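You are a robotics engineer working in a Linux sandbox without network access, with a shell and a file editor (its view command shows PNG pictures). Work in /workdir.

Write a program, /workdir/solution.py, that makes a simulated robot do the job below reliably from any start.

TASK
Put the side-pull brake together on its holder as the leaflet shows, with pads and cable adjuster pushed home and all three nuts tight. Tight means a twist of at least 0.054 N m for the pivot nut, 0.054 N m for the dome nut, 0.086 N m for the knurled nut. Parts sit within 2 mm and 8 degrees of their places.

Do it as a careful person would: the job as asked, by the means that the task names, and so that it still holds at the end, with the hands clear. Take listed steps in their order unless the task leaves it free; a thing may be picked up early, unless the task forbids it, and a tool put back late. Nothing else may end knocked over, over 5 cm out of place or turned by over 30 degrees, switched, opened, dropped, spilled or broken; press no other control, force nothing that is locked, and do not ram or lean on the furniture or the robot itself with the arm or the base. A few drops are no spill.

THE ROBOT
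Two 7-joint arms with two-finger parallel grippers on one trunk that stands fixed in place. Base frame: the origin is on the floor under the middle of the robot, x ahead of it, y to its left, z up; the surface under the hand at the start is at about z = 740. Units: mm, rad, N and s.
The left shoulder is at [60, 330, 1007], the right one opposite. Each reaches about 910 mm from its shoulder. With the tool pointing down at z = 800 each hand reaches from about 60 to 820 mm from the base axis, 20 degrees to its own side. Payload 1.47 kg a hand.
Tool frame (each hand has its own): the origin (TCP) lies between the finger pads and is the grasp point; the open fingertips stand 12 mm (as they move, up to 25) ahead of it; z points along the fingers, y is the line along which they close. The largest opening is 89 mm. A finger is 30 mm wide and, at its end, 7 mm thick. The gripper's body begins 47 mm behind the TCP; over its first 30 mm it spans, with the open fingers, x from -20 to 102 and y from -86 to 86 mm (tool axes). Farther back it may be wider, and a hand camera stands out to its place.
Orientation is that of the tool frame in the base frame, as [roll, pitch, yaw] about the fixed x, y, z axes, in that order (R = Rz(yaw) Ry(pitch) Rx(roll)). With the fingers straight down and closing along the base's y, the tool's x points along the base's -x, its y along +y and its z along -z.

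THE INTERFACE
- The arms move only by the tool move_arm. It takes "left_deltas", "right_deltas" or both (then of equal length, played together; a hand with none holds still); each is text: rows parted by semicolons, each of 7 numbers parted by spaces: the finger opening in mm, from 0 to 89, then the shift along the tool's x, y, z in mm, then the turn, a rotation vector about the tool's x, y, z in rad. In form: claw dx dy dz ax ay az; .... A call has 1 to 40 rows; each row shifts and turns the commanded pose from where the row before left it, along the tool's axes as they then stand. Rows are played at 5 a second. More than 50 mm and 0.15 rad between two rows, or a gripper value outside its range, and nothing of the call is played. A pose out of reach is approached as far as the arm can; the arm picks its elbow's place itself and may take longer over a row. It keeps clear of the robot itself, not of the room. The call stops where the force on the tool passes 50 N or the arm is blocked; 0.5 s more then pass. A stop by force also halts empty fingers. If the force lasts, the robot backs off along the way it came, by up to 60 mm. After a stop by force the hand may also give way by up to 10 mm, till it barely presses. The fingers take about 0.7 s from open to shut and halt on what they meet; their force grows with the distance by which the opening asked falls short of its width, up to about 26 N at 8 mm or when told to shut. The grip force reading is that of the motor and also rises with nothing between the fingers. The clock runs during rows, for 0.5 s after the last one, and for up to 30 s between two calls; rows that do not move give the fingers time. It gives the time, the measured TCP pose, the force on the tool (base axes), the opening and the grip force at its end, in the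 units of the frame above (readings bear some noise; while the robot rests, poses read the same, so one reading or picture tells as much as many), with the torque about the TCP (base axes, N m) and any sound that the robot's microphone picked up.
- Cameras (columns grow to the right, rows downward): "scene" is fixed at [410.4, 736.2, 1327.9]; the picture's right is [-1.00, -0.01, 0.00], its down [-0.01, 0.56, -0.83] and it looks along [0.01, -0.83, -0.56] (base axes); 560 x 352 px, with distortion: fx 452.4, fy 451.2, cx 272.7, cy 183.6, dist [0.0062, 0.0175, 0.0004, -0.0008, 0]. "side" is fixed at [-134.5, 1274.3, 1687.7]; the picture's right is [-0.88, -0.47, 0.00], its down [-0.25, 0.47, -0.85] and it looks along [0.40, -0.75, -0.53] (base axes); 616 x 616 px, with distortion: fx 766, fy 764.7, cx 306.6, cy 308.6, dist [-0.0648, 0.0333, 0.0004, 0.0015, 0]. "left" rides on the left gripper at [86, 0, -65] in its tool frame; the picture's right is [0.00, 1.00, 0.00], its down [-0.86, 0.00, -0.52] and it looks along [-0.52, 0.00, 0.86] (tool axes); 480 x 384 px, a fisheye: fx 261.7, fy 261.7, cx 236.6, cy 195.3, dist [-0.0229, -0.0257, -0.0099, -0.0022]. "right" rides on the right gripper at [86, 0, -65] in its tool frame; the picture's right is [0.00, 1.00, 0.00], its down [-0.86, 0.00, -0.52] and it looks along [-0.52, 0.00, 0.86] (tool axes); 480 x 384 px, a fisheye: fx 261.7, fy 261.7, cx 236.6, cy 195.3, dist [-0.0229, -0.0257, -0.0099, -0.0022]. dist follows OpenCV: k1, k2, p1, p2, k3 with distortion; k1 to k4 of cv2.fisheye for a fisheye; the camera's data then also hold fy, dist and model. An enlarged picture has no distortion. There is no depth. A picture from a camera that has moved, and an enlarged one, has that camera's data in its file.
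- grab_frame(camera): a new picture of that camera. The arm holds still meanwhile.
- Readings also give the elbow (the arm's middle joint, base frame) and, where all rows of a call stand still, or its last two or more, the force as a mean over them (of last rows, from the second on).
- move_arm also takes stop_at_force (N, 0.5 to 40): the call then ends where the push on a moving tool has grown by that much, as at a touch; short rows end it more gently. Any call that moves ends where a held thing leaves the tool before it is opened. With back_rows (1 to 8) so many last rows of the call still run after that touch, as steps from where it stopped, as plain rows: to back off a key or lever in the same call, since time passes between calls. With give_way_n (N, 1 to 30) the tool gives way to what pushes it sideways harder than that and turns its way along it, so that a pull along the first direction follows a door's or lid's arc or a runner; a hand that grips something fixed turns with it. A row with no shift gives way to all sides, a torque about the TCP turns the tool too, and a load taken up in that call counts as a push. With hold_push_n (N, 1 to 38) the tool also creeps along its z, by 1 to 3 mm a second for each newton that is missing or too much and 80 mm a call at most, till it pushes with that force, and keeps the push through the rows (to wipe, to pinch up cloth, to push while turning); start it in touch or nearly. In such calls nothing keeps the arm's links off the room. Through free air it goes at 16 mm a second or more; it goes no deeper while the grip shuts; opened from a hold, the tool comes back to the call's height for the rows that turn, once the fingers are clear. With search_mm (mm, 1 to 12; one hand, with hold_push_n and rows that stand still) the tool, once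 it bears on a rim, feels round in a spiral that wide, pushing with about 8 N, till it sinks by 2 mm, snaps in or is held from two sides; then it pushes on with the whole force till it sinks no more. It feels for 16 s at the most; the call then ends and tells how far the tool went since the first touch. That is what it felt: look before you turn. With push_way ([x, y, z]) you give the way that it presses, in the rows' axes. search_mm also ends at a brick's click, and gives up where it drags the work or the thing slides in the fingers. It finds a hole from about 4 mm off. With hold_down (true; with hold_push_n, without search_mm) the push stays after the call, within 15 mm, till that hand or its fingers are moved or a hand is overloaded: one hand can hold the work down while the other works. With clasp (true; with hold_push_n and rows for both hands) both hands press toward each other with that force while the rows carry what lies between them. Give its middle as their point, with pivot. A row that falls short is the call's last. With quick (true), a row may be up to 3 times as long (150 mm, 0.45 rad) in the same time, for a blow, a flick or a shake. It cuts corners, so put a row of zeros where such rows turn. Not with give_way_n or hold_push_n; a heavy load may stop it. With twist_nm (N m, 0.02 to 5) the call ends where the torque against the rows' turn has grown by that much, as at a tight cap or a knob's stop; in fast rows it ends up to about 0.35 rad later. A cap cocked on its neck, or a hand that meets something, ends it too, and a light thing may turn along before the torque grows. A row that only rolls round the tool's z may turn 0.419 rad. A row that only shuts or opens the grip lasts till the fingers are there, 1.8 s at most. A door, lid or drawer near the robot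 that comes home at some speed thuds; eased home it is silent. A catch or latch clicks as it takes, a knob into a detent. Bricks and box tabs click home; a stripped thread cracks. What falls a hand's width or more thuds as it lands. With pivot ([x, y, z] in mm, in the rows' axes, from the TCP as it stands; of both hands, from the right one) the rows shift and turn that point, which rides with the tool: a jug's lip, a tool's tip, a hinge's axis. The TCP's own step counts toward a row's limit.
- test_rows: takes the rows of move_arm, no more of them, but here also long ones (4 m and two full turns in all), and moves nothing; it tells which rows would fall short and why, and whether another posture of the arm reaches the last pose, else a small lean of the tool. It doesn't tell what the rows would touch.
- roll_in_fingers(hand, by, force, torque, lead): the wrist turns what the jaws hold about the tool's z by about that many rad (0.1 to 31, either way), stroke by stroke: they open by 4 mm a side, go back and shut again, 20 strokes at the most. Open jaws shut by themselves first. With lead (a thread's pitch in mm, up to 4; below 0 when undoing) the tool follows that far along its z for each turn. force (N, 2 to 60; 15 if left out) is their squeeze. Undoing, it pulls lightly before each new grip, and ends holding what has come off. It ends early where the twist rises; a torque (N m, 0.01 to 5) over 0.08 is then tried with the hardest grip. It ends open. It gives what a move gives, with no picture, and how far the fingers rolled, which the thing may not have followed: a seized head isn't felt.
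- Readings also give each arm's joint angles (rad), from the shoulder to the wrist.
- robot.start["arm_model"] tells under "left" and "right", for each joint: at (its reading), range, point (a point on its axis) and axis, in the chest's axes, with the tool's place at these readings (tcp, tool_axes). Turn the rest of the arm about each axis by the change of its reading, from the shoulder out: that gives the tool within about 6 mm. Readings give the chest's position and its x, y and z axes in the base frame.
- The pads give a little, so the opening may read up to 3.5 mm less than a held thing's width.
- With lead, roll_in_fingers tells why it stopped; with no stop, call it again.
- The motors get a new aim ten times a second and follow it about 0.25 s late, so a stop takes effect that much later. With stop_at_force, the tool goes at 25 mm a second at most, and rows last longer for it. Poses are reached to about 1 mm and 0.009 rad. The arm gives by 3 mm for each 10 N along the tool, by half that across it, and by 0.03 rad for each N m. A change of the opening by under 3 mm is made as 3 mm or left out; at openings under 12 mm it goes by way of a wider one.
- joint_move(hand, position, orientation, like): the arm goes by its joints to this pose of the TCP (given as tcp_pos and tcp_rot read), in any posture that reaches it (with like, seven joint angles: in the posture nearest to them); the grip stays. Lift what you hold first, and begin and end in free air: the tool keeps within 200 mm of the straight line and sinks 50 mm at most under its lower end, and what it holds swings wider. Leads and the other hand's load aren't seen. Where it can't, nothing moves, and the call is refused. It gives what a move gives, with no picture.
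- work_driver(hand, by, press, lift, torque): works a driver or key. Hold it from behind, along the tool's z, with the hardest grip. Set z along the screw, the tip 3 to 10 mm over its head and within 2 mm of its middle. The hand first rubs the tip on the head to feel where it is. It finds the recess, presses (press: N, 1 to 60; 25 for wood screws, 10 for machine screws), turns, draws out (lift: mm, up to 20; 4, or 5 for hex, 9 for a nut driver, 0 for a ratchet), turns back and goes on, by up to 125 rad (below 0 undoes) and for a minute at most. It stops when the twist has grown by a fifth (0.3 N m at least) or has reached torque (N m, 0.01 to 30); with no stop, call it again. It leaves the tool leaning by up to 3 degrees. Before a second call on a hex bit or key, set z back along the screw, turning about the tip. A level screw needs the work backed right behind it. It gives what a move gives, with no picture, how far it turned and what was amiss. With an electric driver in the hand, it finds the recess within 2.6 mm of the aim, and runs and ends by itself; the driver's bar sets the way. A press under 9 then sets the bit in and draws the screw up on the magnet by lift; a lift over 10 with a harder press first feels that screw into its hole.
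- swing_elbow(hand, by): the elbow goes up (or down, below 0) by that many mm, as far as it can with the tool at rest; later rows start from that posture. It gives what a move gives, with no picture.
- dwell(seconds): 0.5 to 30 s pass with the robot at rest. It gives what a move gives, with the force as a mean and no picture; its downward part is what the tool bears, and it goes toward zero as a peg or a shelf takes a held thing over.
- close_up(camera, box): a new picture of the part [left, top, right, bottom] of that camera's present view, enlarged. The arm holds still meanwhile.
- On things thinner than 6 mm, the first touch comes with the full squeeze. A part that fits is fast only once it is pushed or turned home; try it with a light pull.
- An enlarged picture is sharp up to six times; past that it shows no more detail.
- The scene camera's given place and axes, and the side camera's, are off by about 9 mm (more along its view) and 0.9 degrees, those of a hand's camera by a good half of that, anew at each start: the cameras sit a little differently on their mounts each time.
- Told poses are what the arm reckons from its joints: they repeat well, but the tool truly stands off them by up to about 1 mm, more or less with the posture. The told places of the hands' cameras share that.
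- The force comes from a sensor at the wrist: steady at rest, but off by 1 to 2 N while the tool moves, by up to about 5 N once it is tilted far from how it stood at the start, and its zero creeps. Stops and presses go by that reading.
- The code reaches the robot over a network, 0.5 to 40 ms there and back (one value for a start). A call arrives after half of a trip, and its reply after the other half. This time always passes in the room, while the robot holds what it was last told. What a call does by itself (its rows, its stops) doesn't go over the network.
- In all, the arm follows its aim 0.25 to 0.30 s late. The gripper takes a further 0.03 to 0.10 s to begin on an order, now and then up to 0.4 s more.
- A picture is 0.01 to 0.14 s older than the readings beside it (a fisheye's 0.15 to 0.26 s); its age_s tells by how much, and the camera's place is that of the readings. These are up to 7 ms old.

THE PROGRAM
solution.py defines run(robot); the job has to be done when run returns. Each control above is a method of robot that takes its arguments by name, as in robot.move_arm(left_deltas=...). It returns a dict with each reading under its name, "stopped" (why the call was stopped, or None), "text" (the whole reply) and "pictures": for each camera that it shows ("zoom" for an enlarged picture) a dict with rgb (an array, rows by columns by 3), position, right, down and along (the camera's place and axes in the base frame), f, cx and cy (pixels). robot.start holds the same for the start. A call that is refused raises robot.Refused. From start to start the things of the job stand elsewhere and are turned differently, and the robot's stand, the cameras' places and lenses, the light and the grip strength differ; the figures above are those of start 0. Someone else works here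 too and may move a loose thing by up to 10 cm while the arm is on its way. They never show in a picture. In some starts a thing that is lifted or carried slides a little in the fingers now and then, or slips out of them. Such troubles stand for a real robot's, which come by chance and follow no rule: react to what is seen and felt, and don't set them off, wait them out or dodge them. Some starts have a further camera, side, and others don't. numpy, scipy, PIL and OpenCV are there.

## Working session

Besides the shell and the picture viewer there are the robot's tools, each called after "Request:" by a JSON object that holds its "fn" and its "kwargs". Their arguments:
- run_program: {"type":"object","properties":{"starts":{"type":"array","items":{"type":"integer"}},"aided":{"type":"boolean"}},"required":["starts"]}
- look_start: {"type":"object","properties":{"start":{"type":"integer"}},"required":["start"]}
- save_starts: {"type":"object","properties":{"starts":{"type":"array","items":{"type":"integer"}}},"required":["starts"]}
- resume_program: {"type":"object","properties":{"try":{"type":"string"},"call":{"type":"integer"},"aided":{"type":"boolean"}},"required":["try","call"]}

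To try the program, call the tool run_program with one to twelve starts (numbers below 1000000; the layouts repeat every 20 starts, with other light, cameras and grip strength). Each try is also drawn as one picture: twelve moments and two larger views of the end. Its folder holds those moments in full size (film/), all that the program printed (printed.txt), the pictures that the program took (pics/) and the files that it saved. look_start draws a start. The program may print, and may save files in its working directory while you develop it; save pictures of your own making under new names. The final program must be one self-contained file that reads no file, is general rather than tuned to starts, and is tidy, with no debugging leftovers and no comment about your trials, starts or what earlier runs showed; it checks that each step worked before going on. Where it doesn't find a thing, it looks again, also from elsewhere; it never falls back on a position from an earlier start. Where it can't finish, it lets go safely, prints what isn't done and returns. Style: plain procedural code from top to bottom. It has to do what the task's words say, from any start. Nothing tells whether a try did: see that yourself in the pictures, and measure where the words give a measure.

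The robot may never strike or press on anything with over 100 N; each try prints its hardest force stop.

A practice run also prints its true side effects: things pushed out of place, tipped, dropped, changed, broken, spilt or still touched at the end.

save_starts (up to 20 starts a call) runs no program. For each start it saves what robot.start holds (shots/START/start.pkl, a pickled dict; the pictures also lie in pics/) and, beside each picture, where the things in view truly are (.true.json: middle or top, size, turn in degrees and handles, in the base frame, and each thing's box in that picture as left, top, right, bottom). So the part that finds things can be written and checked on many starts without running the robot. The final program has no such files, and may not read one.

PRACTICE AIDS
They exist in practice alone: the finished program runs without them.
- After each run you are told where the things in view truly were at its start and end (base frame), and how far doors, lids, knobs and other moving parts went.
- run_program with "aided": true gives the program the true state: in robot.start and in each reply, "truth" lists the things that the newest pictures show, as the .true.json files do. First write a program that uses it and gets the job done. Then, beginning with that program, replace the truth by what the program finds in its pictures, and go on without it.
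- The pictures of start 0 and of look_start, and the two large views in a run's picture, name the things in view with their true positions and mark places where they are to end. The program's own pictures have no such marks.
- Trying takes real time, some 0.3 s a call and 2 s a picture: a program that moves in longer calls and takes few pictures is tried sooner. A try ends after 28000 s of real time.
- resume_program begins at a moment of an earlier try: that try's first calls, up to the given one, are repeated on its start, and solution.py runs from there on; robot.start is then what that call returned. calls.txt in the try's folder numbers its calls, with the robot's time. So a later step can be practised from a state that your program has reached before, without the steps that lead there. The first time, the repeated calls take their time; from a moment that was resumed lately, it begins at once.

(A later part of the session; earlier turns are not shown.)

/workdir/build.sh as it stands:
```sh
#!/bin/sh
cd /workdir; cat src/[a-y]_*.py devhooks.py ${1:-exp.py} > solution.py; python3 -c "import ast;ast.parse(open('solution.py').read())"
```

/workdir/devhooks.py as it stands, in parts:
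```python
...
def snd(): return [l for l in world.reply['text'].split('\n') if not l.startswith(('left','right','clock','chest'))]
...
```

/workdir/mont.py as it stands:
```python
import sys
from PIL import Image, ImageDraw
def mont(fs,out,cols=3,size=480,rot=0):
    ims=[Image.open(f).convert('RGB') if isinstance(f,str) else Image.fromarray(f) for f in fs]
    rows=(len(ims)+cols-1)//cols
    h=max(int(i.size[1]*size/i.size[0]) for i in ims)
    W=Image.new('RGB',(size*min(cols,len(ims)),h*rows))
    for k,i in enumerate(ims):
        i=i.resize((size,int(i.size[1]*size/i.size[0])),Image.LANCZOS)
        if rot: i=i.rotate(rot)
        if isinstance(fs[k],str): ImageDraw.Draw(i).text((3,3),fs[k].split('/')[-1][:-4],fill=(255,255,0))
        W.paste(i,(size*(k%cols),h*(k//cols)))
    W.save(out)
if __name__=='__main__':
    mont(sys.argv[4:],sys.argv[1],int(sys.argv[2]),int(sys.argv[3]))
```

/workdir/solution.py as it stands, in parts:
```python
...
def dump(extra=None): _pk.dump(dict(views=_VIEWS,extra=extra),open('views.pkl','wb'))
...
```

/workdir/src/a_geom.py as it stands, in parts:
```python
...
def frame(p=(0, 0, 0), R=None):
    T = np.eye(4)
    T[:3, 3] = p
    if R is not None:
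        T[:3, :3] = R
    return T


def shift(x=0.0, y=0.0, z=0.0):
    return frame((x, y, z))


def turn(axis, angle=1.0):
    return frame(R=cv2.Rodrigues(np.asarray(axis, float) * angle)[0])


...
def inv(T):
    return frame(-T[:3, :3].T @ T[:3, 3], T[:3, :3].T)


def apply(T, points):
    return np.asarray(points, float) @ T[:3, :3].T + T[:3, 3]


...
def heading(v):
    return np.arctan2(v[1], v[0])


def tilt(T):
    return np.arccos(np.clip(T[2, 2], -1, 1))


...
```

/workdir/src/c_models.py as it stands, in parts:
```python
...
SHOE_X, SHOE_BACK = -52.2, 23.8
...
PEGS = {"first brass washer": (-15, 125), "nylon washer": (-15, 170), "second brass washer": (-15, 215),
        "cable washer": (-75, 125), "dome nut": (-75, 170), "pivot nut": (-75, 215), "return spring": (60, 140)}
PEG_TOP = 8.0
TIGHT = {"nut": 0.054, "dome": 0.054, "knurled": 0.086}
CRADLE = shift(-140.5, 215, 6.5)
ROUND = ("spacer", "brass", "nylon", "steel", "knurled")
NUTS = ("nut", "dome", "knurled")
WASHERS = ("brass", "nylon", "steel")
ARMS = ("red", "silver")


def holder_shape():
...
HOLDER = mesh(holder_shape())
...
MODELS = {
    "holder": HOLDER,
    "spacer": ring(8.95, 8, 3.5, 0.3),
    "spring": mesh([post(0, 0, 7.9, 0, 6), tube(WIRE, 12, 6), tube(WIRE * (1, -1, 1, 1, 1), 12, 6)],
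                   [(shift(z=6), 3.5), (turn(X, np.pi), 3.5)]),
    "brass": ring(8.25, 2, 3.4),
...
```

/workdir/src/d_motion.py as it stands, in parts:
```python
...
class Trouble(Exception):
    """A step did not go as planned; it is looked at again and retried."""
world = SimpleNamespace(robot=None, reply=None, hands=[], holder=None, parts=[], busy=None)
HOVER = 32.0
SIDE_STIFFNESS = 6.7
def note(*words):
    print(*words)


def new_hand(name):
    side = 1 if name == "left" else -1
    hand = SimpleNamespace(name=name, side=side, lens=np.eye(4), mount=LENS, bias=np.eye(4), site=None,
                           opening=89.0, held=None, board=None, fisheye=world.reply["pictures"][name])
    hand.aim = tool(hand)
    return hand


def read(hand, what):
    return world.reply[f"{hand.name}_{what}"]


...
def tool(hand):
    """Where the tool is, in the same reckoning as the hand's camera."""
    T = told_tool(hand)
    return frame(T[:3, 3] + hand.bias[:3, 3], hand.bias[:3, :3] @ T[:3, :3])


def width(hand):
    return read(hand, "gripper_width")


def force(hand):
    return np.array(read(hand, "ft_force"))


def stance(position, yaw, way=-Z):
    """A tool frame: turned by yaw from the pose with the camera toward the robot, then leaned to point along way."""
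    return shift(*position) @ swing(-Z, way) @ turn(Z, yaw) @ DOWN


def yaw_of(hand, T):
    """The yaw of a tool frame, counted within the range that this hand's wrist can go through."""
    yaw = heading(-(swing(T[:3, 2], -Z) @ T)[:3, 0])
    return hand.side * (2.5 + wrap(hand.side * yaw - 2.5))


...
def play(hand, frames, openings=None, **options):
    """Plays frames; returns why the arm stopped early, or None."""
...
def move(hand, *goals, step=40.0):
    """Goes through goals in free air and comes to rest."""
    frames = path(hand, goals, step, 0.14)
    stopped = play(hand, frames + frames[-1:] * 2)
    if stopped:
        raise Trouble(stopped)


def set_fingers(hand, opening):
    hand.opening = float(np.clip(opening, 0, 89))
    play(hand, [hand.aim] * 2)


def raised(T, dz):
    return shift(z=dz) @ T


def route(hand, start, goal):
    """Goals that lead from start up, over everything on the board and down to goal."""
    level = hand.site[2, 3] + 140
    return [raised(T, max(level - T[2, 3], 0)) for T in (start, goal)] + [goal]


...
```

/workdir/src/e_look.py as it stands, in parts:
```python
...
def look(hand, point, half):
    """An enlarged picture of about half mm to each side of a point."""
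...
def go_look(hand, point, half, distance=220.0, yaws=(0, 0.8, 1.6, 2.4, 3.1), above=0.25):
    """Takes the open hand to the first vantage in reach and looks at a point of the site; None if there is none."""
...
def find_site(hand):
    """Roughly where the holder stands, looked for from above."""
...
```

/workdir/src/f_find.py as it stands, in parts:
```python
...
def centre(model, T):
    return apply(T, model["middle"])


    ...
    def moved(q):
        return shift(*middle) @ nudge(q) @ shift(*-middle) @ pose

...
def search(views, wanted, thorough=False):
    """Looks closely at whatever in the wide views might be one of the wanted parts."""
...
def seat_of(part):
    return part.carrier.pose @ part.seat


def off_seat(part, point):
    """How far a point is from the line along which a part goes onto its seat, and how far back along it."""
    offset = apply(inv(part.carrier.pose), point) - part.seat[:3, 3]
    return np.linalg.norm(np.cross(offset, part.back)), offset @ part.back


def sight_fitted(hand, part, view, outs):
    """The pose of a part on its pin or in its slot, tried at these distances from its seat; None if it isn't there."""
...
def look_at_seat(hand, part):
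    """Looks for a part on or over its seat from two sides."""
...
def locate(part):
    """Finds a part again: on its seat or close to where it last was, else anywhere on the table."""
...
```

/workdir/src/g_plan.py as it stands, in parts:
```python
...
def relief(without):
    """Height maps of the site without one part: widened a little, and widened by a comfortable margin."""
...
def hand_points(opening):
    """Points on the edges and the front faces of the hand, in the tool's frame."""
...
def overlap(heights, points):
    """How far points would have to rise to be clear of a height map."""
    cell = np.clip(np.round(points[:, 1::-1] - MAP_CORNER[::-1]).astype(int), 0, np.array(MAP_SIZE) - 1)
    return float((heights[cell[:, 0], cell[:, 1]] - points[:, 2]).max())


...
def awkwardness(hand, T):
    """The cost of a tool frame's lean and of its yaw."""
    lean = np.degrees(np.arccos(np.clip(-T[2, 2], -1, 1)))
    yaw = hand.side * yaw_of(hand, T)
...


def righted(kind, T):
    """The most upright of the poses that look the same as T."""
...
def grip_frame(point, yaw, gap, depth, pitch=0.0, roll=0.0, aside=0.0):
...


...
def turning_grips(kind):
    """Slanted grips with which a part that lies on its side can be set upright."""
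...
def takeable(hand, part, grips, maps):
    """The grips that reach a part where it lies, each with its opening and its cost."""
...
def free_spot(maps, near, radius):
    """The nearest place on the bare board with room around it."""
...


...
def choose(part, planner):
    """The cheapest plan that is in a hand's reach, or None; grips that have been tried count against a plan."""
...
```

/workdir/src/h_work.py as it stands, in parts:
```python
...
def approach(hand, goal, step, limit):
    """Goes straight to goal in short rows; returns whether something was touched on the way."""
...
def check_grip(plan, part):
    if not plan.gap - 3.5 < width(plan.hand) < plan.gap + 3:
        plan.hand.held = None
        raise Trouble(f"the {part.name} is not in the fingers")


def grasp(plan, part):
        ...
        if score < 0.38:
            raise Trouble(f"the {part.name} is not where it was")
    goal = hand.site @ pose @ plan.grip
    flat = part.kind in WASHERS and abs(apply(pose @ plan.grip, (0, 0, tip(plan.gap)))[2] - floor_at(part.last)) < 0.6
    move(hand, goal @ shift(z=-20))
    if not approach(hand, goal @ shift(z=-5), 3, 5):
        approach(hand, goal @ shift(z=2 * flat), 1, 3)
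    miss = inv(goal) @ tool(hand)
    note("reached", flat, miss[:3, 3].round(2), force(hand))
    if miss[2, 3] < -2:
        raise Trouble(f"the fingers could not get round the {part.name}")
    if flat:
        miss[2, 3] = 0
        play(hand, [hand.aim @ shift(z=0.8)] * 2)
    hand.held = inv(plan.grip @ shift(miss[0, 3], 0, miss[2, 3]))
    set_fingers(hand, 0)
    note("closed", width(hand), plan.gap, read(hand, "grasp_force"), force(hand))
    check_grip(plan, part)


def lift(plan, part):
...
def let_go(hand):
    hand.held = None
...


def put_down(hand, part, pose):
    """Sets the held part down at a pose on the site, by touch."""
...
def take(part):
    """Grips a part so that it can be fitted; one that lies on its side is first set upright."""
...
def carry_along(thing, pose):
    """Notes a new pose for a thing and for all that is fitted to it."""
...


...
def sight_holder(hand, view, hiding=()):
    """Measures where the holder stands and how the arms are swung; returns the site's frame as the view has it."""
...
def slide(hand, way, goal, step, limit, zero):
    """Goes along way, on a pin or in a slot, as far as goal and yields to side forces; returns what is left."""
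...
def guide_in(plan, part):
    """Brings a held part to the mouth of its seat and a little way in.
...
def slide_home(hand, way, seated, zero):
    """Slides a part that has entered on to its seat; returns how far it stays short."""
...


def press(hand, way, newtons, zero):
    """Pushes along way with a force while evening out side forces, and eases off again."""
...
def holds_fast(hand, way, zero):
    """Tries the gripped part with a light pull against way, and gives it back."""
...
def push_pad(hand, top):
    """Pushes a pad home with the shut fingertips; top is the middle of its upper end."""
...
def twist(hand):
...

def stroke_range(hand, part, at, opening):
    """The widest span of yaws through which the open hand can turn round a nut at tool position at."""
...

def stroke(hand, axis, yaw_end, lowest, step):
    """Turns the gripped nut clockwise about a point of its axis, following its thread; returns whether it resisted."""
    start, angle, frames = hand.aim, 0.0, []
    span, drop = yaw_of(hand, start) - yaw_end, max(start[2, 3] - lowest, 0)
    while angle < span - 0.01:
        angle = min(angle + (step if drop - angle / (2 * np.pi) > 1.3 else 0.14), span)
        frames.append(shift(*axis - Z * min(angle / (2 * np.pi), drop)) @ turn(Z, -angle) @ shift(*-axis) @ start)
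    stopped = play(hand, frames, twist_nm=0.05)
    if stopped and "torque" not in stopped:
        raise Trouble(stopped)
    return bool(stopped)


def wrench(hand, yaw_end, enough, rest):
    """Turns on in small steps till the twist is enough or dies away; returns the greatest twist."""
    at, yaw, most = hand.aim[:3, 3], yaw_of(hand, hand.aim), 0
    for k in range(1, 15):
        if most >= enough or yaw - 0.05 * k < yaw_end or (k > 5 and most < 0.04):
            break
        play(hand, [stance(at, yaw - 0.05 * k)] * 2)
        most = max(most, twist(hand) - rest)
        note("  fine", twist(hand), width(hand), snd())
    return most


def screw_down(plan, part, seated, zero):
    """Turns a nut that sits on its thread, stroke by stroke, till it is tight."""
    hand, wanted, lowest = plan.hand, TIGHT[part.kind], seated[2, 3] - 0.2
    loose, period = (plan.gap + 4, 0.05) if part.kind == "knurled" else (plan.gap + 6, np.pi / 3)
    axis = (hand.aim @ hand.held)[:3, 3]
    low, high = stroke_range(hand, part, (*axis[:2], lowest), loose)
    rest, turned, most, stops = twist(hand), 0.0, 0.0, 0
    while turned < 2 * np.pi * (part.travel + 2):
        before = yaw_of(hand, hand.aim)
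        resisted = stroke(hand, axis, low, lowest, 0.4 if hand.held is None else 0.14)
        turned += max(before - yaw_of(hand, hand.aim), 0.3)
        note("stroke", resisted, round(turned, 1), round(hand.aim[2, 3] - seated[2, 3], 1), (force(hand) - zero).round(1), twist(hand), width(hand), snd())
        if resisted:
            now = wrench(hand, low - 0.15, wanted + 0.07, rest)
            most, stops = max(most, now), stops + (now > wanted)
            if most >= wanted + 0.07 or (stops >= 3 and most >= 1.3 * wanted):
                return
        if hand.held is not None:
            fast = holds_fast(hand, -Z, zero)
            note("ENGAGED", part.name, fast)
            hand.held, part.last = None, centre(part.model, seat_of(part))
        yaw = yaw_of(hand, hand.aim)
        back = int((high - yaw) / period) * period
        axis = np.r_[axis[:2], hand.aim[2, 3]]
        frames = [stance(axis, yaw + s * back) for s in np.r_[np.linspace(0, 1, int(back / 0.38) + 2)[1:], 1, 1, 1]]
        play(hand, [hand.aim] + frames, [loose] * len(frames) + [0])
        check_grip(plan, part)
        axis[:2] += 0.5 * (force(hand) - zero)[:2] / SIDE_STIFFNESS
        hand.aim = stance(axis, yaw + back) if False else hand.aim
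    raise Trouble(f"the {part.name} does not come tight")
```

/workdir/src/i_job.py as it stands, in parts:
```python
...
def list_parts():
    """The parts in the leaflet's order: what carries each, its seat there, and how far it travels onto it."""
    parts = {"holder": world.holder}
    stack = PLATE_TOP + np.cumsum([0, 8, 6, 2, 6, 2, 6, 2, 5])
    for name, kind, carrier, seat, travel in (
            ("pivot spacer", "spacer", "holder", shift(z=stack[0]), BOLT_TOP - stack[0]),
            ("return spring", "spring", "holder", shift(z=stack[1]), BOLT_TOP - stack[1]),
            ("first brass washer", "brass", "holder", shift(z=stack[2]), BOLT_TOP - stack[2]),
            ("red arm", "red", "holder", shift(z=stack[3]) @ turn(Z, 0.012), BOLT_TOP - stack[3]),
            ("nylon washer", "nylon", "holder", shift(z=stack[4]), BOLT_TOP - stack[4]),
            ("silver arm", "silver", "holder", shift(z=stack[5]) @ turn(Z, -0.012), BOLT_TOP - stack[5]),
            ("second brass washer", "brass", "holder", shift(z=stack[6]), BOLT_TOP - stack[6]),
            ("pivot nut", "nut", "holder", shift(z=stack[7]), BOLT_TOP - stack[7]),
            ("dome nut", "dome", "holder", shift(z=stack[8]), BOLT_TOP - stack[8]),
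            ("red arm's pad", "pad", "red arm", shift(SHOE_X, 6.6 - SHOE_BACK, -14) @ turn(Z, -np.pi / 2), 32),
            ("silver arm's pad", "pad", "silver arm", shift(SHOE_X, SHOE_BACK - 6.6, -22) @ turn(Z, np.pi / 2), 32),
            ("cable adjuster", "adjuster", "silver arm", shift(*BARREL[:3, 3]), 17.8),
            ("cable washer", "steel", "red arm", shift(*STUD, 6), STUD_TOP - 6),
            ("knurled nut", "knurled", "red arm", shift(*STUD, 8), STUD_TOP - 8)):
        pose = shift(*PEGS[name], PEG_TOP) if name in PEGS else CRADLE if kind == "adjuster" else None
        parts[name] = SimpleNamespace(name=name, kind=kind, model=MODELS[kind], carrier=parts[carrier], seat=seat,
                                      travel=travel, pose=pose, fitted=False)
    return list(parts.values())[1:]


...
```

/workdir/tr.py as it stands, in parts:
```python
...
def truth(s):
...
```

```bash
cd /workdir; python3 - <<'EOF'
def cut(f,start,end,new):
    s=open(f).read(); i=s.index(start); j=s.index(end,i) if end else len(s); open(f,'w').write(s[:i]+new+s[j:])
f='src/h_work.py'
cut(f,'def stroke(hand','def wrench','''def stroke(hand, start, axis, yaw_end, lowest, step):
    """Turns the gripped nut clockwise about a point of its axis, following its thread; returns whether it resisted."""
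    span, drop = yaw_of(hand, start) - yaw_end, max(start[2, 3] - lowest, 0)
    angle, frames = 0.0, [start]
    while angle < span - 0.01:
        angle = min(angle + (step if drop - angle / (2 * np.pi) > 1.3 else 0.14), span)
        frames.append(shift(*axis - Z * min(angle / (2 * np.pi), drop)) @ turn(Z, -angle) @ shift(*-axis) @ start)
    stopped = play(hand, frames, twist_nm=0.05)
    if stopped and "torque" not in stopped:
        raise Trouble(stopped)
    return bool(stopped)


''')
cut(f,'def screw_down',None,'''def screw_down(plan, part, seated, zero):
    """Turns a nut that sits on its thread, stroke by stroke, till it is tight."""
    hand, wanted, lowest = plan.hand, TIGHT[part.kind], seated[2, 3] - 0.2
    loose, period = (plan.gap + 4, 0.05) if part.kind == "knurled" else (plan.gap + 6, np.pi / 3)
    start, axis = hand.aim, np.r_[(hand.aim @ hand.held)[:2, 3], hand.aim[2, 3]]
    low, high = stroke_range(hand, part, (*axis[:2], lowest), loose)
    rest, turned, most, stops = twist(hand), 0.0, 0.0, 0
    while turned < 2 * np.pi * (part.travel + 2):
        resisted = stroke(hand, start, axis, low, lowest, 0.4 if hand.held is None else 0.14)
        note("stroke", resisted, round(turned, 1), round(hand.aim[2, 3] - seated[2, 3], 1), (force(hand) - zero).round(1), twist(hand), width(hand), snd())
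        if resisted:
            now = wrench(hand, low - 0.15, wanted + 0.07, rest)
            most, stops = max(most, now), stops + (now > wanted)
            if most >= wanted + 0.07 or (stops >= 3 and most >= 1.3 * wanted):
                note("TIGHT", part.name, round(most, 2), "turns", round((turned + yaw_of(hand, start) - yaw_of(hand, hand.aim)) / 6.283, 2), round(hand.aim[2, 3] - seated[2, 3], 1))
                return
        yaw = yaw_of(hand, hand.aim)
        made = yaw_of(hand, start) - yaw
        turned, axis[2] = turned + max(made, 0.5), max(axis[2] - made / (2 * np.pi), lowest)
        if hand.held is not None:
            fast = holds_fast(hand, -Z, zero)
            note("ENGAGED", part.name, fast)
            hand.held, part.last = None, centre(part.model, seat_of(part))
        back = int((high - yaw) / period) * period
        frames = [stance(axis, yaw + s * back) for s in np.r_[np.linspace(0, 1, int(back / 0.38) + 2)[1:], 1, 1, 1]]
        play(hand, [hand.aim] + frames, [loose] * len(frames) + [0])
        check_grip(plan, part)
        axis[:2] += 0.5 * (force(hand) - zero)[:2] / SIDE_STIFFNESS
        start = stance(axis, yaw + back)
    raise Trouble(f"the {part.name} does not come tight")
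''')
f='src/i_job.py'
cut(f,'        pose = shift(*PEGS',None,'''        home = shift(*PEGS[name], PEG_TOP) if name in PEGS else CRADLE if kind == "adjuster" else None
        parts[name] = SimpleNamespace(name=name, kind=kind, model=MODELS[kind], carrier=parts[carrier], seat=seat,
                                      back=X if kind == "adjuster" else Z, travel=travel, home=home, pose=home,
                                      last=None, tried=[], fitted=False)
    return list(parts.values())[1:]


def fit_part(part):
    """Fits one part and looks whether it sits on its seat."""
    plan, pose = take(part)
    hand = plan.hand
    aside, out = off_seat(part, pose[:3, 3])
    if aside < 2 and out < part.travel:
        way, zero = -(hand.site @ part.carrier.pose)[:3, :3] @ part.back, force(hand)
        seated = shift(*way * out) @ hand.aim
    else:
        lift(plan, part)
        way, seated, zero = guide_in(plan, part)
    if part.kind in NUTS:
        slide(hand, way, shift(*-way * 1.5) @ seated, 0.8, 4, zero)
        screw_down(plan, part, seated, zero)
    elif slide_home(hand, way, seated, zero) > (6 if part.kind in ("pad", "adjuster") else 2.5):
        raise Trouble(f"the {part.name} sticks")
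    if part.kind == "adjuster":
        press(hand, way, 8, zero)
    top = apply(seated @ plan.grip if hand.held is None else seated @ hand.held, part.model["points"]).max(0)[2]
    middle = centre(part.model, seated @ hand.held) if part.kind == "pad" else None
    part.last = centre(part.model, seat_of(part))
    let_go(hand)
    if part.kind == "pad":
        push_pad(hand, middle + Z * part.model["middle"][2])
    experiment(plan, part, seated, way, zero)
    view = look(hand, apply(hand.site, part.last), part.model["radius"] + 20)
    part.pose = sight_fitted(hand, part, view, [0])
    if part.pose is None or off_seat(part, part.pose[:3, 3])[1] > 1.5:
        part.pose = look_at_seat(hand, part)
    if part.pose is None or off_seat(part, part.pose[:3, 3])[1] > 1.5:
        raise Trouble(f"the {part.name} is not on its seat")
    part.pose, part.fitted = seat_of(part) if part.kind not in ("nut", "dome") else part.pose, True


def look_over(hand):
    """Measures the holder and the arms from above, and finds the holder anew if it has been moved."""
    for yaws in ((1.6, 0.8, 0), (0, 2.4, 3.1)):
        view = go_look(hand, centre(HOLDER, world.holder.pose), 75, 200, yaws, 0.2)
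        try:
            return view and sight_holder(hand, view)
        except Trouble:
            found = inv(hand.site) @ find_site(hand)[0]
            carry_along(world.holder, shift(*found[:2, 3]) @ turn(Z, heading(found[:, 0])))
    raise Trouble("the holder was not found")


def close_brake():
    """Swings the arms in toward the rim block, as the leaflet shows them, by the backs of the pads."""
    hand, arms = world.busy, [p for p in world.parts if p.kind in ARMS]
    for _ in range(3):
        site = look_over(hand)
        gaps = [abs(apply(inv(world.holder.pose) @ arm.pose, (SHOE_X, 0, 0))[1]) for arm in arms]
        note("brake", np.round(gaps, 2))
        if max(gaps) < 0.9:
            return
        goals = [site @ world.holder.pose @ grip_frame((SHOE_X, 0, 58), yaw, 47, 3) for yaw in (0, 180)]
        goal = min(goals, key=lambda T: awkwardness(hand, T))
        hand.opening = 60.0
        move(hand, *route(hand, hand.aim, raised(goal, 16)))
        if not approach(hand, goal, 2, 4):
            for opening in (54, 50.5, 47, 60):
                set_fingers(hand, opening)
        move(hand, raised(hand.aim, 30), step=10)
    raise Trouble("the arms do not stay by the rim block")


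def get_clear(part):
    """After trouble: takes the hand out of the way and sets down what it still holds."""
    hand = world.busy
    if hand.held is not None and hand.opening == 0:
        place = apply(inv(hand.site) @ tool(hand) @ hand.held, part.model["middle"])
        part.pose, part.last = None, place
        if width(hand) > 4:
            if off_seat(part, place)[0] < 4:
                approach(hand, shift(*part.back * 22) @ hand.aim, 3, 15)
            move(hand, raised(hand.aim, 40), step=10)
            pose = shift(*-place) @ inv(hand.site) @ hand.aim @ hand.held
            spot = free_spot(relief(part), np.array([-110, hand.side * 40]), part.model["radius"] + 15)
            pose = shift(*spot - Z * apply(pose, part.model["points"])[:, 2].min()) @ pose
            if part.home is not None and part.kind in ROUND + NUTS:
                pose = frame(part.home[:3, 3], pose[:3, :3])
            put_down(hand, part, part.home if part.kind in ("spring", "adjuster") else pose)
            return
    if hand.opening == 0 or hand.aim[2, 3] < hand.site[2, 3] + 100:
        let_go(hand) if hand.opening == 0 else move(hand, hand.aim @ shift(z=-HOVER), step=10)


def insist(step, *arguments, part=None, tries=5):
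    """Does a step, and after trouble gets clear and tries it again."""
    for left in reversed(range(tries)):
        try:
            return step(*arguments)
        except Trouble as trouble:
            note("TROUBLE", trouble)
            for _ in range(3):
                try:
                    get_clear(part)
                    if part:
                        look_over(world.busy)
                    break
                except Trouble as again:
                    note("TROUBLE while getting clear", again)
            if not left:
                raise


def run(robot):
    world.robot, world.reply = robot, robot.start
    world.holder = SimpleNamespace(name="holder", kind="holder", model=HOLDER, carrier=None, pose=np.eye(4), fitted=True)
    world.parts = list_parts()
    world.hands = [new_hand("right"), new_hand("left")]
    world.busy = world.hands[1]
    try:
        views = []
        for hand in world.hands:
            insist(calibrate, hand, tries=3)
            views += insist(survey, hand)
        insist(search, views, world.parts)
        for part in world.parts:
            insist(fit_part, part, part=part)
        insist(close_brake, tries=2)
    except Trouble as trouble:
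        print(f"Not finished: {trouble}. Not fitted:", ", ".join(p.name for p in world.parts if not p.fitted) or "none")
    insist(park, world.busy, tries=3)
''')
EOF
```

```text
(no output)
```

```bash
cd /workdir; python3 - <<'EOF'
def sub(f,a,b):
    s=open(f).read(); assert s.count(a)==1,(f,a,s.count(a)); open(f,'w').write(s.replace(a,b))
def cut(f,start,end,new):
    s=open(f).read(); i=s.index(start); j=s.index(end,i) if end else len(s); open(f,'w').write(s[:i]+new+s[j:])
f='src/h_work.py'
sub(f,'''        plan.hand.held = None
        raise Trouble(f"the {part.name} is not in''','''        raise Trouble(f"the {part.name} is not in''')
sub(f,'''    hand.held = inv(plan.grip @ shift(miss[0, 3], 0, miss[2, 3]))
    set_fingers(hand, 0)''','''    set_fingers(hand, 0)''')
sub(f,'''force(hand))
    check_grip(plan, part)


def lift(plan, part):
    hand = plan.hand
    move(hand, raised(hand.aim, 5), step=2.5)
    if force(hand)[2] < -7:''','''force(hand))
    check_grip(plan, part)
    hand.held = inv(plan.grip @ shift(miss[0, 3], 0, miss[2, 3]))


def lift(plan, part):
    hand, zero = plan.hand, force(plan.hand)
    move(hand, raised(hand.aim, 5), step=2.5)
    if (force(hand) - zero)[2] < -8:''')
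f='src/i_job.py'
cut(f,'def fit_part',None,'''def is_seated(part):
    if part.pose is None:
        return False
    aside, out = off_seat(part, part.pose[:3, 3])
    return aside < 2.5 and abs(out) < 1.5


def fit_part(part):
    """Takes a part, brings it to its seat, makes it fast there and looks whether it sits right."""
    plan, pose = take(part)
    hand = plan.hand
    aside, out = off_seat(part, pose[:3, 3])
    if aside < 2 and out < part.travel:
        way, zero = -(hand.site @ part.carrier.pose)[:3, :3] @ part.back, force(hand)
        seated = shift(*way * out) @ hand.aim
    else:
        lift(plan, part)
        way, seated, zero = guide_in(plan, part)
    if part.kind in NUTS:
        if 2 < way @ (seated - hand.aim)[:3, 3] < part.travel - 2.4:
            slide(hand, way, shift(*-way * 1.5) @ seated, 0.8, 4, zero)
        screw_down(plan, part, seated, zero)
    elif slide_home(hand, way, seated, zero) > (6 if part.kind in PUSHED else 2.5):
        raise Trouble(f"the {part.name} sticks")
    if part.kind == "adjuster":
        press(hand, way, 8, zero)
    part.last, held = centre(part.model, seat_of(part)), hand.held
    let_go(hand)
    if part.kind == "pad":
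        push_pad(hand, apply(seated @ held, 2 * part.model["middle"]))
    experiment(plan, part, seated, way, zero)
    part.pose = sight_fitted(hand, part, look(hand, apply(hand.site, part.last), part.model["radius"] + 20), [0])
    if not is_seated(part):
        part.pose = look_at_seat(hand, part)
    if not is_seated(part):
        raise Trouble(f"the {part.name} is not on its seat")


def add_part(part):
    """Sees to it that a part is fitted; one that only rests on its pin may have got there already."""
    if part.pose is None:
        locate(part)
    if part.kind in NUTS + PUSHED or not is_seated(part):
        fit_part(part)
    seat = seat_of(part)
    part.pose, part.fitted = seat @ turn(Z, heading((inv(seat) @ part.pose)[:, 0])), True
    note("DONE", part.name)


def look_over(hand):
    """Measures the holder and the arms from above, and finds the holder anew if it has been moved."""
    for yaws in ((1.6, 0.8, 0), (0, 2.4, 3.1)):
        if view := go_look(hand, centre(HOLDER, world.holder.pose), 75, 200, yaws, 0.2):
            try:
                return sight_holder(hand, view)
            except Trouble:
                found = inv(hand.site) @ find_site(hand)[0]
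                carry_along(world.holder, shift(*found[:2, 3]) @ turn(Z, heading(found[:, 0])))
    raise Trouble("the holder was not found")


def close_brake():
    """Swings the arms in toward the rim block, as the leaflet shows them, by the backs of the pads."""
    hand, arms = world.busy, [p for p in world.parts if p.kind in ARMS]
    for _ in range(3):
        site = look_over(hand)
        swings = [abs(apply(inv(world.holder.pose) @ arm.pose, (SHOE_X, 0, 0))[1]) for arm in arms]
        note("brake", np.round(swings, 2))
        if max(swings) < 0.9:
            return
        goals = [site @ world.holder.pose @ grip_frame((SHOE_X, 0, 58), yaw, 47, 3) for yaw in (0, 180)]
        goal = min(goals, key=lambda T: awkwardness(hand, T))
        hand.opening = 60.0
        move(hand, *route(hand, hand.aim, raised(goal, 16)))
        if not approach(hand, goal, 2, 4):
            for opening in (54, 50.5, 47, 60):
                set_fingers(hand, opening)
        move(hand, raised(hand.aim, 30), step=10)
    raise Trouble("the arms do not stay by the rim block")


def get_clear(part):
    """After trouble: sets down what the hand still holds and takes it out of the way."""
    hand = world.busy
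    if hand.held is not None:
        part.pose, part.last = None, centre(part.model, inv(hand.site) @ tool(hand) @ hand.held)
    if hand.held is not None and width(hand) > 4:
        if off_seat(part, part.last)[0] < 4:
            approach(hand, shift(*part.back * 22) @ hand.aim, 3, 15)
        move(hand, raised(hand.aim, 40), step=10)
        pose = frame(R=(inv(hand.site) @ hand.aim @ hand.held)[:3, :3])
        if part.home is None:
            spot = free_spot(relief(part), np.array([-110, hand.side * 40]), part.model["radius"] + 15)
            pose[:3, 3] = spot - np.r_[centre(part.model, pose)[:2], apply(pose, part.model["points"])[:, 2].min()]
        else:
            pose[:3, 3] = part.home[:3, 3]
        put_down(hand, part, pose)
    elif hand.opening == 0:
        let_go(hand)
    elif hand.aim[2, 3] < 860:
        move(hand, hand.aim @ shift(z=-HOVER), step=10)


def insist(step, subject=None, tries=5):
    """Does a step; after trouble, gets clear and tries it again."""
    for left in reversed(range(tries)):
        try:
            return step(subject) if subject else step()
        except Trouble as trouble:
            note("TROUBLE", trouble)
            for _ in range(3):
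                try:
                    get_clear(subject)
                    if step is add_part:
                        look_over(world.busy)
                    break
                except Trouble as again:
                    note("TROUBLE while getting clear", again)
            if not left:
                raise


def assemble():
    views = []
    for hand in world.hands:
        insist(calibrate, hand, 3)
        views += insist(survey, hand)
    insist(lambda: search(views, world.parts))
    for part in world.parts:
        insist(add_part, part)
    insist(close_brake, tries=2)


def run(robot):
    world.robot, world.reply = robot, robot.start
    world.holder = SimpleNamespace(name="holder", kind="holder", model=HOLDER, carrier=None, pose=np.eye(4), fitted=True)
    world.parts = list_parts()
    world.hands = [new_hand("right"), new_hand("left")]
    world.busy = world.hands[1]
    try:
        assemble()
    except Trouble as trouble:
        print(f"Not finished: {trouble}. Not fitted:", ", ".join(p.name for p in world.parts if not p.fitted) or "none")
    try:
        insist(park, world.busy, 3)
    except Trouble as trouble:
        print(f"The hand is not clear of the work: {trouble}.")
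''')
sub('src/c_models.py','ARMS = ("red", "silver")\n','ARMS = ("red", "silver")\nPUSHED = ("pad", "adjuster")\n')
EOF
cat > devhooks.py <<'EOF'


# ======== development hooks
import pickle as _pk, glob, os as _os, time as _time, traceback as _tb
np.set_printoptions(precision=2,suppress=True,linewidth=250,legacy='1.25')
_LOG=open('log.txt','w'); _N=[0]; _T0=_time.time(); _META=open('views.pk','wb')
LIMIT=[1900,6000]
def note(*w): print('%.0f'%world.reply['clock'],*w,file=_LOG,flush=True)
def snd(): return [l for l in world.reply['text'].split('\n') if not l.startswith(('left','right','clock','chest'))] or ''
_picture=picture
def picture(hand,window):
    if world.reply['clock']>LIMIT[0] or _time.time()-_T0>LIMIT[1]: raise SystemError('watchdog')
    v=_picture(hand,window)
    k={a:b for a,b in v.items() if a!='rgb'}
    k.update(mount=hand.mount,hand=hand.name,board=hand.board,site=hand.site,clock=world.reply['clock'],held=hand.held,holder=world.holder.pose,poses=[(p.pose,p.fitted) for p in world.parts])
    k['n']=v['n']=_N[0]; _N[0]+=1
    _pk.dump(k,_META); _META.flush(); return v
def save_state(tag):
    M=[(p,p.model) for p in world.parts+[world.holder]]
    for p,_ in M: p.model=None
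    _pk.dump(dict(hands=world.hands,parts=world.parts,busy=world.busy,holder=world.holder),open('state_%s_%.1f.pkl'%(tag,world.reply['clock']),'wb'))
    for p,m in M: p.model=m
    note('REAL',round(_time.time()-_T0),'cpu',round(_time.process_time()))
def load_state(robot,f):
    d=_pk.load(open(glob.glob(f)[0],'rb')); world.robot=robot; world.reply=robot.start
    world.hands,world.parts,world.busy,world.holder=d['hands'],d['parts'],d['busy'],d['holder']
    for p in world.parts+[world.holder]: p.model=MODELS[p.kind]
_add_part=add_part
def add_part(part):
    save_state('%02d'%world.parts.index(part) if False else '%02d'%[p is part for p in world.parts].index(True))
    return _add_part(part)
_move=move
def move(hand,*g,**k):
    _move(hand,*g,**k)
    if snd(): note('SOUND',snd())
def experiment(plan,part,seated,way,zero): pass
_run=run
def run(robot):
    try: _run(robot)
    except BaseException:
        note('EXC',_tb.format_exc()); raise
    finally: save_state('end')
EOF
cat > exp.py <<'EOF'
def experiment(plan,part,seated,way,zero):
    if part.kind not in PUSHED: return
    hand=plan.hand
    if part.kind=='adjuster':
        sight_fitted(hand,part,look(hand,apply(hand.site,part.last),35),[0])
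        if int(_os.getcwd().split('start')[-1].split('/')[0] if 'start' in _os.getcwd() else round(world.reply['clock']))%2:
            site=look_over(hand)
            goal=min((site@part.carrier.pose@grip_frame((36.5,75.7,2.8),y,25,4) for y in (90,270)),key=lambda T:awkwardness(hand,T))
            hand.opening=36.0
            move(hand,*route(hand,hand.aim,raised(goal,16)))
            t=approach(hand,goal,1.5,3); note('SQUEEZE reach',t,(inv(goal)@tool(hand))[:3,3].round(1))
            if not t:
                set_fingers(hand,0); play(hand,[hand.aim]*3); note('SQUEEZE',width(hand),read(hand,'grasp_force'),force(hand),snd())
                look(hand,apply(hand.site,part.last),30)
                set_fingers(hand,36)
            move(hand,raised(hand.aim,30),step=10)
            seated=look_over(hand)@seat_of(part)@plan.grip
    hand.opening=plan.opening
    move(hand,*(route(hand,hand.aim,raised(seated,16)) if part.kind=='adjuster' else [raised(seated,14)]))
    approach(hand,seated,2,4)
    set_fingers(hand,0); zero=force(hand)
    note('FAST',part.name,holds_fast(hand,way,zero),width(hand))
    press(hand,way,4,zero)
    let_go(hand)
EOF
./build.sh; cat > t10.py <<'EOF'
from dev import *
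import time
world.holder = SimpleNamespace(name="holder", kind="holder", model=HOLDER, carrier=None, pose=np.eye(4), fitted=True)
world.parts=list_parts(); P=world.parts
H=[SimpleNamespace(name=n,side=s,site=shift(534,30,749),aim=stance((400,0,900),0)) for n,s in (('right',-1),('left',1))]; world.hands=H; world.busy=H[1]
reachable=lambda *a:True; take_turn=lambda h:None
for p in P[:12]: p.pose=seat_of(p); p.fitted=True
P[13].pose=shift(-105,-20,0)
for p in P[12:]:
    t=time.time(); plan=choose(p,fitting_plans); print(time.time()-t); p.pose=seat_of(p)
hand=plan.hand; T=hand.site@plan.goal@plan.grip; hand.aim=T
print(stroke_range(hand,P[13],T[:3,3],20))
heights=relief(P[13])[0]
print([round(overlap(heights,apply(inv(hand.site)@stance(T[:3,3],y),hand_points(20))),1) for y in np.arange(.1,4.7,.1)])
for p in P[7:]: p.pose=p.home; p.fitted=False
# turning
for k,pose in ((0,shift(120,100,0)@turn(X,np.pi/2)),(0,shift(-190,60,0)@turn(Z,1.57)@turn(X,np.pi/2)),(9,shift(-200,60,-3.5)@turn(Z,.3)@turn(X,np.pi/2)),(9,shift(-200,60,-2.5)@turn(Z,.3)@turn(Y,np.pi/2)),(3,shift(0,-140,17)@turn(X,np.pi-.2)),(2,shift(-110,0,0)),(8,shift(-110,0,5)@turn(X,1.57)),(11,shift(-110,0,6.4)@turn(Z,1))):
    for p in P: p.pose=p.home; p.fitted=False
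    p=P[k]; p.pose=righted(p.kind,pose); t=time.time()
    plan=choose(p,fitting_plans) or choose(p,turning_plans); print('   %.1fs'%(time.time()-t), plan and round(np.degrees(tilt(plan.goal))))
EOF
python3 t10.py
```

```text
Traceback (most recent call last):
  File "/workdir/t10.py", line 10, in <module>
    t=time.time(); plan=choose(p,fitting_plans); print(time.time()-t); p.pose=seat_of(p)
                        ~~~~~~^^^^^^^^^^^^^^^^^
  File "/workdir/src/g_plan.py", line 214, in choose
    if not reachable(hand, there):
           ~~~~~~~~~^^^^^^^^^^^^^
  File "/workdir/src/d_motion.py", line 90, in reachable
    rows, _ = as_rows(hand, frames, [hand.opening] * len(frames))
                                     ^^^^^^^^^^^^
AttributeError: 'types.SimpleNamespace' object has no attribute 'opening'
```

```bash
cd /workdir; sed -i "1s/.*/exec(open('dev.py').read())/" t10.py; python3 t10.py
```

```text
PLAN fitting_plans cable washer left 1.0 23 [ 0.   0.  22.3] yaws 3.14 1.32 leans [0. 0.] z 42.5 unreachable 0
1.7530395984649658
PLAN fitting_plans knurled nut left 0.5 24 [ 0.   0.  26.8] yaws 0.26 2.63 leans [0. 0.] z 42.0 unreachable 0
0.5174717903137207
range 1.0 1.8 0.0
(np.float64(1.0), np.float64(1.8000000000000003))
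[-4.6, 3.6, 3.6, -4.6, -4.5, -4.5, -4.5, 3.4, 3.4, -4.5, -4.5, -4.5, -4.5, -4.5, -4.6, -4.6, -9.5, -9.5, 3.6, 3.6, -4.6, 3.4, 3.4, -4.5, -4.5, -4.5, -4.5, -4.5, -4.5, -4.5, -4.5, 3.5, 3.6, 3.6, 3.6, 3.6, -4.5, -4.5, 3.4, 3.4, -4.5, -4.5, -4.5, -4.5, -4.5, -4.6]
no plan fitting_plans 0 0
no plan turning_plans 0 0
   0.2s None
no plan fitting_plans 0 0
PLAN turning_plans pivot spacer left 9.0 26 [23.4 -0.   9.7] yaws -0.0 0.52 leans [45.  5.] z 5.6 unreachable 0
   1.3s 40
no plan fitting_plans 0 0
no plan turning_plans 0 0
   0.3s None
no plan fitting_plans 0 0
no plan turning_plans 0 0
   0.3s None
no plan fitting_plans 0 0
PLAN turning_plans red arm right 20.9 21 [-0.2 48.8 -2.3] yaws -1.62 -0.5 leans [64. 65.] z 38.8 unreachable 0
   1.5s 40
PLAN fitting_plans first brass washer left 4.3 25 [ 0.   0.  24.6] yaws 3.14 1.57 leans [0. 0.] z 32.0 unreachable 0
   1.7s 0
no plan fitting_plans 0 0
no plan turning_plans 0 0
   1.4s NoneTraceback (most recent call last):
  File "/workdir/t10.py", line 20, in <module>
    plan=choose(p,fitting_plans) or choose(p,turning_plans); print('   %.1fs'%(time.time()-t), plan and round(np.degrees(tilt(plan.goal))))
         ~~~~~~^^^^^^^^^^^^^^^^^
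  File "/workdir/src/g_plan.py", line 201, in choose
    for plan in planner(hand, part, maps):
                ~~~~~~~^^^^^^^^^^^^^^^^^^
  File "/workdir/src/g_plan.py", line 147, in fitting_plans
    for S in seat_turns(part):
             ~~~~~~~~~~^^^^^^
  File "/workdir/src/g_plan.py", line 138, in seat_turns
    return [seat_of(part)]
            ~~~~~~~^^^^^^
  File "/workdir/src/f_find.py", line 250, in seat_of
    return part.carrier.pose @ part.seat
           ~~~~~~~~~~~~~~~~~~^~~~~~~~~~~
ValueError: matmul: Input operand 0 does not have enough dimensions (has 0, gufunc core with signature (n?,k),(k,m?)->(n?,m?) requires 1)
```

```bash
cd /workdir; cat > t11.py <<'EOF'
exec(open('dev.py').read())
from tr import truth
world.holder = SimpleNamespace(name="holder", kind="holder", model=HOLDER, carrier=None, pose=np.eye(4), fitted=True)
world.parts=list_parts(); P=world.parts
for s in range(20):
    T=truth(s); h=[t for t in T if t['name']=='brake holder'][0]; o=np.array(h['centre'])+(14,-6,0); o[2]=749
    lf=[t for t in T if 'leaflet' in t['name']]
    print(s,o,[(t['name'][-6:],(np.array(t['centre'])-o).astype(int).tolist(),t['yaw'],t['tilt']) for t in T if t['name'] in('pivot spacer','brake pad','knurled nut') and t['tilt']>3], 'spacer',[(np.array(t['centre'])-o).astype(int).tolist() for t in T if t['name']=='pivot spacer'], [(np.array(t['centre'])-o).astype(int).tolist()+[t['yaw']] for t in lf])
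print(lf)
H=[SimpleNamespace(name=n,side=s,site=shift(534,30,749),aim=stance((400,0,900),0)) for n,s in (('right',-1),('left',1))]; world.hands=H; world.busy=H[1]
p=P[9]; p.pose=righted('pad',shift(-200,60,-3.5)@turn(Z,.3)@turn(X,np.pi/2)); maps=relief(p)
print(len(takeable(H[1],p,turning_grips('pad'),maps)))
r=[]
for G,gap,c in turning_grips('pad'):
    T=p.pose@G; pts=apply(T,hand_points(21)); r.append((round(overlap(maps[0],pts),1),round(awkwardness(H[1],T),1),round(T[2,1],2),c))
print(sorted([x for x in r if x[1]<40])[:10])
EOF
python3 t11.py
```

```text
0 [535.  30. 749.] [] spacer [[42, 242, 4]] []
1 [ 485. -120.  749.] [] spacer [[32, 231, 4]] []
2 [535.  30. 749.] [] spacer [[99, 140, 4]] []
3 [585. -70. 749.] [] spacer [[117, 121, -5]] []
4 [535. -20. 749.] [] spacer [[68, 232, 4]] []
5 [535. -20. 749.] [('spacer', [36, 250, 0], 5.0, 52)] spacer [[36, 250, 0]] []
6 [485. -20. 749.] [] spacer [[111, 168, -5]] []
7 [585. -20. 749.] [('spacer', [108, 145, 0], 92.0, 90), ('ke pad', [-210, 165, -4], -110.0, 90)] spacer [[108, 145, 0]] []
8 [ 435. -120.  749.] [] spacer [[86, 194, 4]] []
9 [535. -70. 749.] [] spacer [[81, 234, 4]] []
10 [435.  30. 749.] [] spacer [[115, 239, -5]] [[229, -1, 124, -88.0]]
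11 [485. -20. 749.] [('spacer', [33, 256, 0], 2.0, 90), ('ke pad', [-202, 180, -4], -73.0, 90)] spacer [[33, 256, 0]] []
12 [535. -20. 749.] [('spacer', [108, 23, 0], -90.0, 90)] spacer [[108, 23, 0]] []
13 [485.  30. 749.] [] spacer [[188, 242, -5]] []
14 [485. -20. 749.] [('spacer', [74, 264, -5], 121.0, 180)] spacer [[74, 264, -5]] []
15 [485.  30. 749.] [('spacer', [107, 143, 0], 87.0, 90)] spacer [[107, 143, 0]] []
16 [ 485. -120.  749.] [] spacer [[62, -86, 4]] []
17 [435.  30. 749.] [('spacer', [106, 219, 0], -118.0, 44)] spacer [[106, 219, 0]] [[254, 89, 124, -97.0]]
18 [485.  30. 749.] [] spacer [[43, 212, 4]] []
19 [ 535. -120.  749.] [] spacer [[120, 189, -5]] []
[]
0
[(6.5, np.float64(0.0), np.float64(0.0), 1.0), (6.5, np.float64(0.0), np.float64(0.0), 1.666666666666667), (6.5, np.float64(0.0), np.float64(0.0), 1.666666666666667), (6.5, np.float64(0.0), np.float64(0.0), 2.041666666666667), (6.5, np.float64(0.0), np.float64(0.0), 2.041666666666667), (6.5, np.float64(3.4), np.float64(-0.0), 1.0), (6.5, np.float64(3.4), np.float64(-0.0), 1.666666666666667), (6.5, np.float64(3.4), np.float64(-0.0), 1.666666666666667), (6.5, np.float64(3.4), np.float64(-0.0), 2.041666666666667), (6.5, np.float64(3.4), np.float64(-0.0), 2.041666666666667)]
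```

```bash
cd /workdir; python3 - <<'EOF'
from tr import truth
from mont import mont
from PIL import Image
import numpy as np
print([t for t in truth(10) if 'leaflet' in t['name']],[t for t in truth(17) if 'leaflet' in t['name']])
mont([np.array(Image.open(f'shots/{s}/pics/000_scene.png').convert('RGB')) for s in (13,10,19,3,7,15)],'pics/a.png',3,620)
EOF
ls shots/13/pics; cat mont.py
```

```text
[{'name': 'brake leaflet', 'centre': [664.0, 29.0, 873.0], 'size': [420.0, 193.0, 265.0], 'yaw': -88.0, 'tilt': 0, 'foot_top_z': [740.0, 1005.0], 'box': [28, 325, 414, 369]}] [{'name': 'brake leaflet', 'centre': [689.0, 119.0, 873.0], 'size': [420.0, 193.0, 265.0], 'yaw': -97.0, 'tilt': 0, 'foot_top_z': [740.0, 1005.0], 'box': [59, 99, 282, 276]}]
000_left.json
000_left.png
000_left.true.json
000_right.json
000_right.png
000_right.true.json
000_scene.json
000_scene.png
000_scene.true.json
000_side.json
000_side.png
000_side.true.json
import sys
from PIL import Image, ImageDraw
def mont(fs,out,cols=3,size=480,rot=0):
    ims=[Image.open(f).convert('RGB') if isinstance(f,str) else Image.fromarray(f) for f in fs]
    rows=(len(ims)+cols-1)//cols
    h=max(int(i.size[1]*size/i.size[0]) for i in ims)
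    W=Image.new('RGB',(size*min(cols,len(ims)),h*rows))
    for k,i in enumerate(ims):
        i=i.resize((size,int(i.size[1]*size/i.size[0])),Image.LANCZOS)
        if rot: i=i.rotate(rot)
        if isinstance(fs[k],str): ImageDraw.Draw(i).text((3,3),fs[k].split('/')[-1][:-4],fill=(255,255,0))
        W.paste(i,(size*(k%cols),h*(k//cols)))
    W.save(out)
if __name__=='__main__':
    mont(sys.argv[4:],sys.argv[1],int(sys.argv[2]),int(sys.argv[3]))
```

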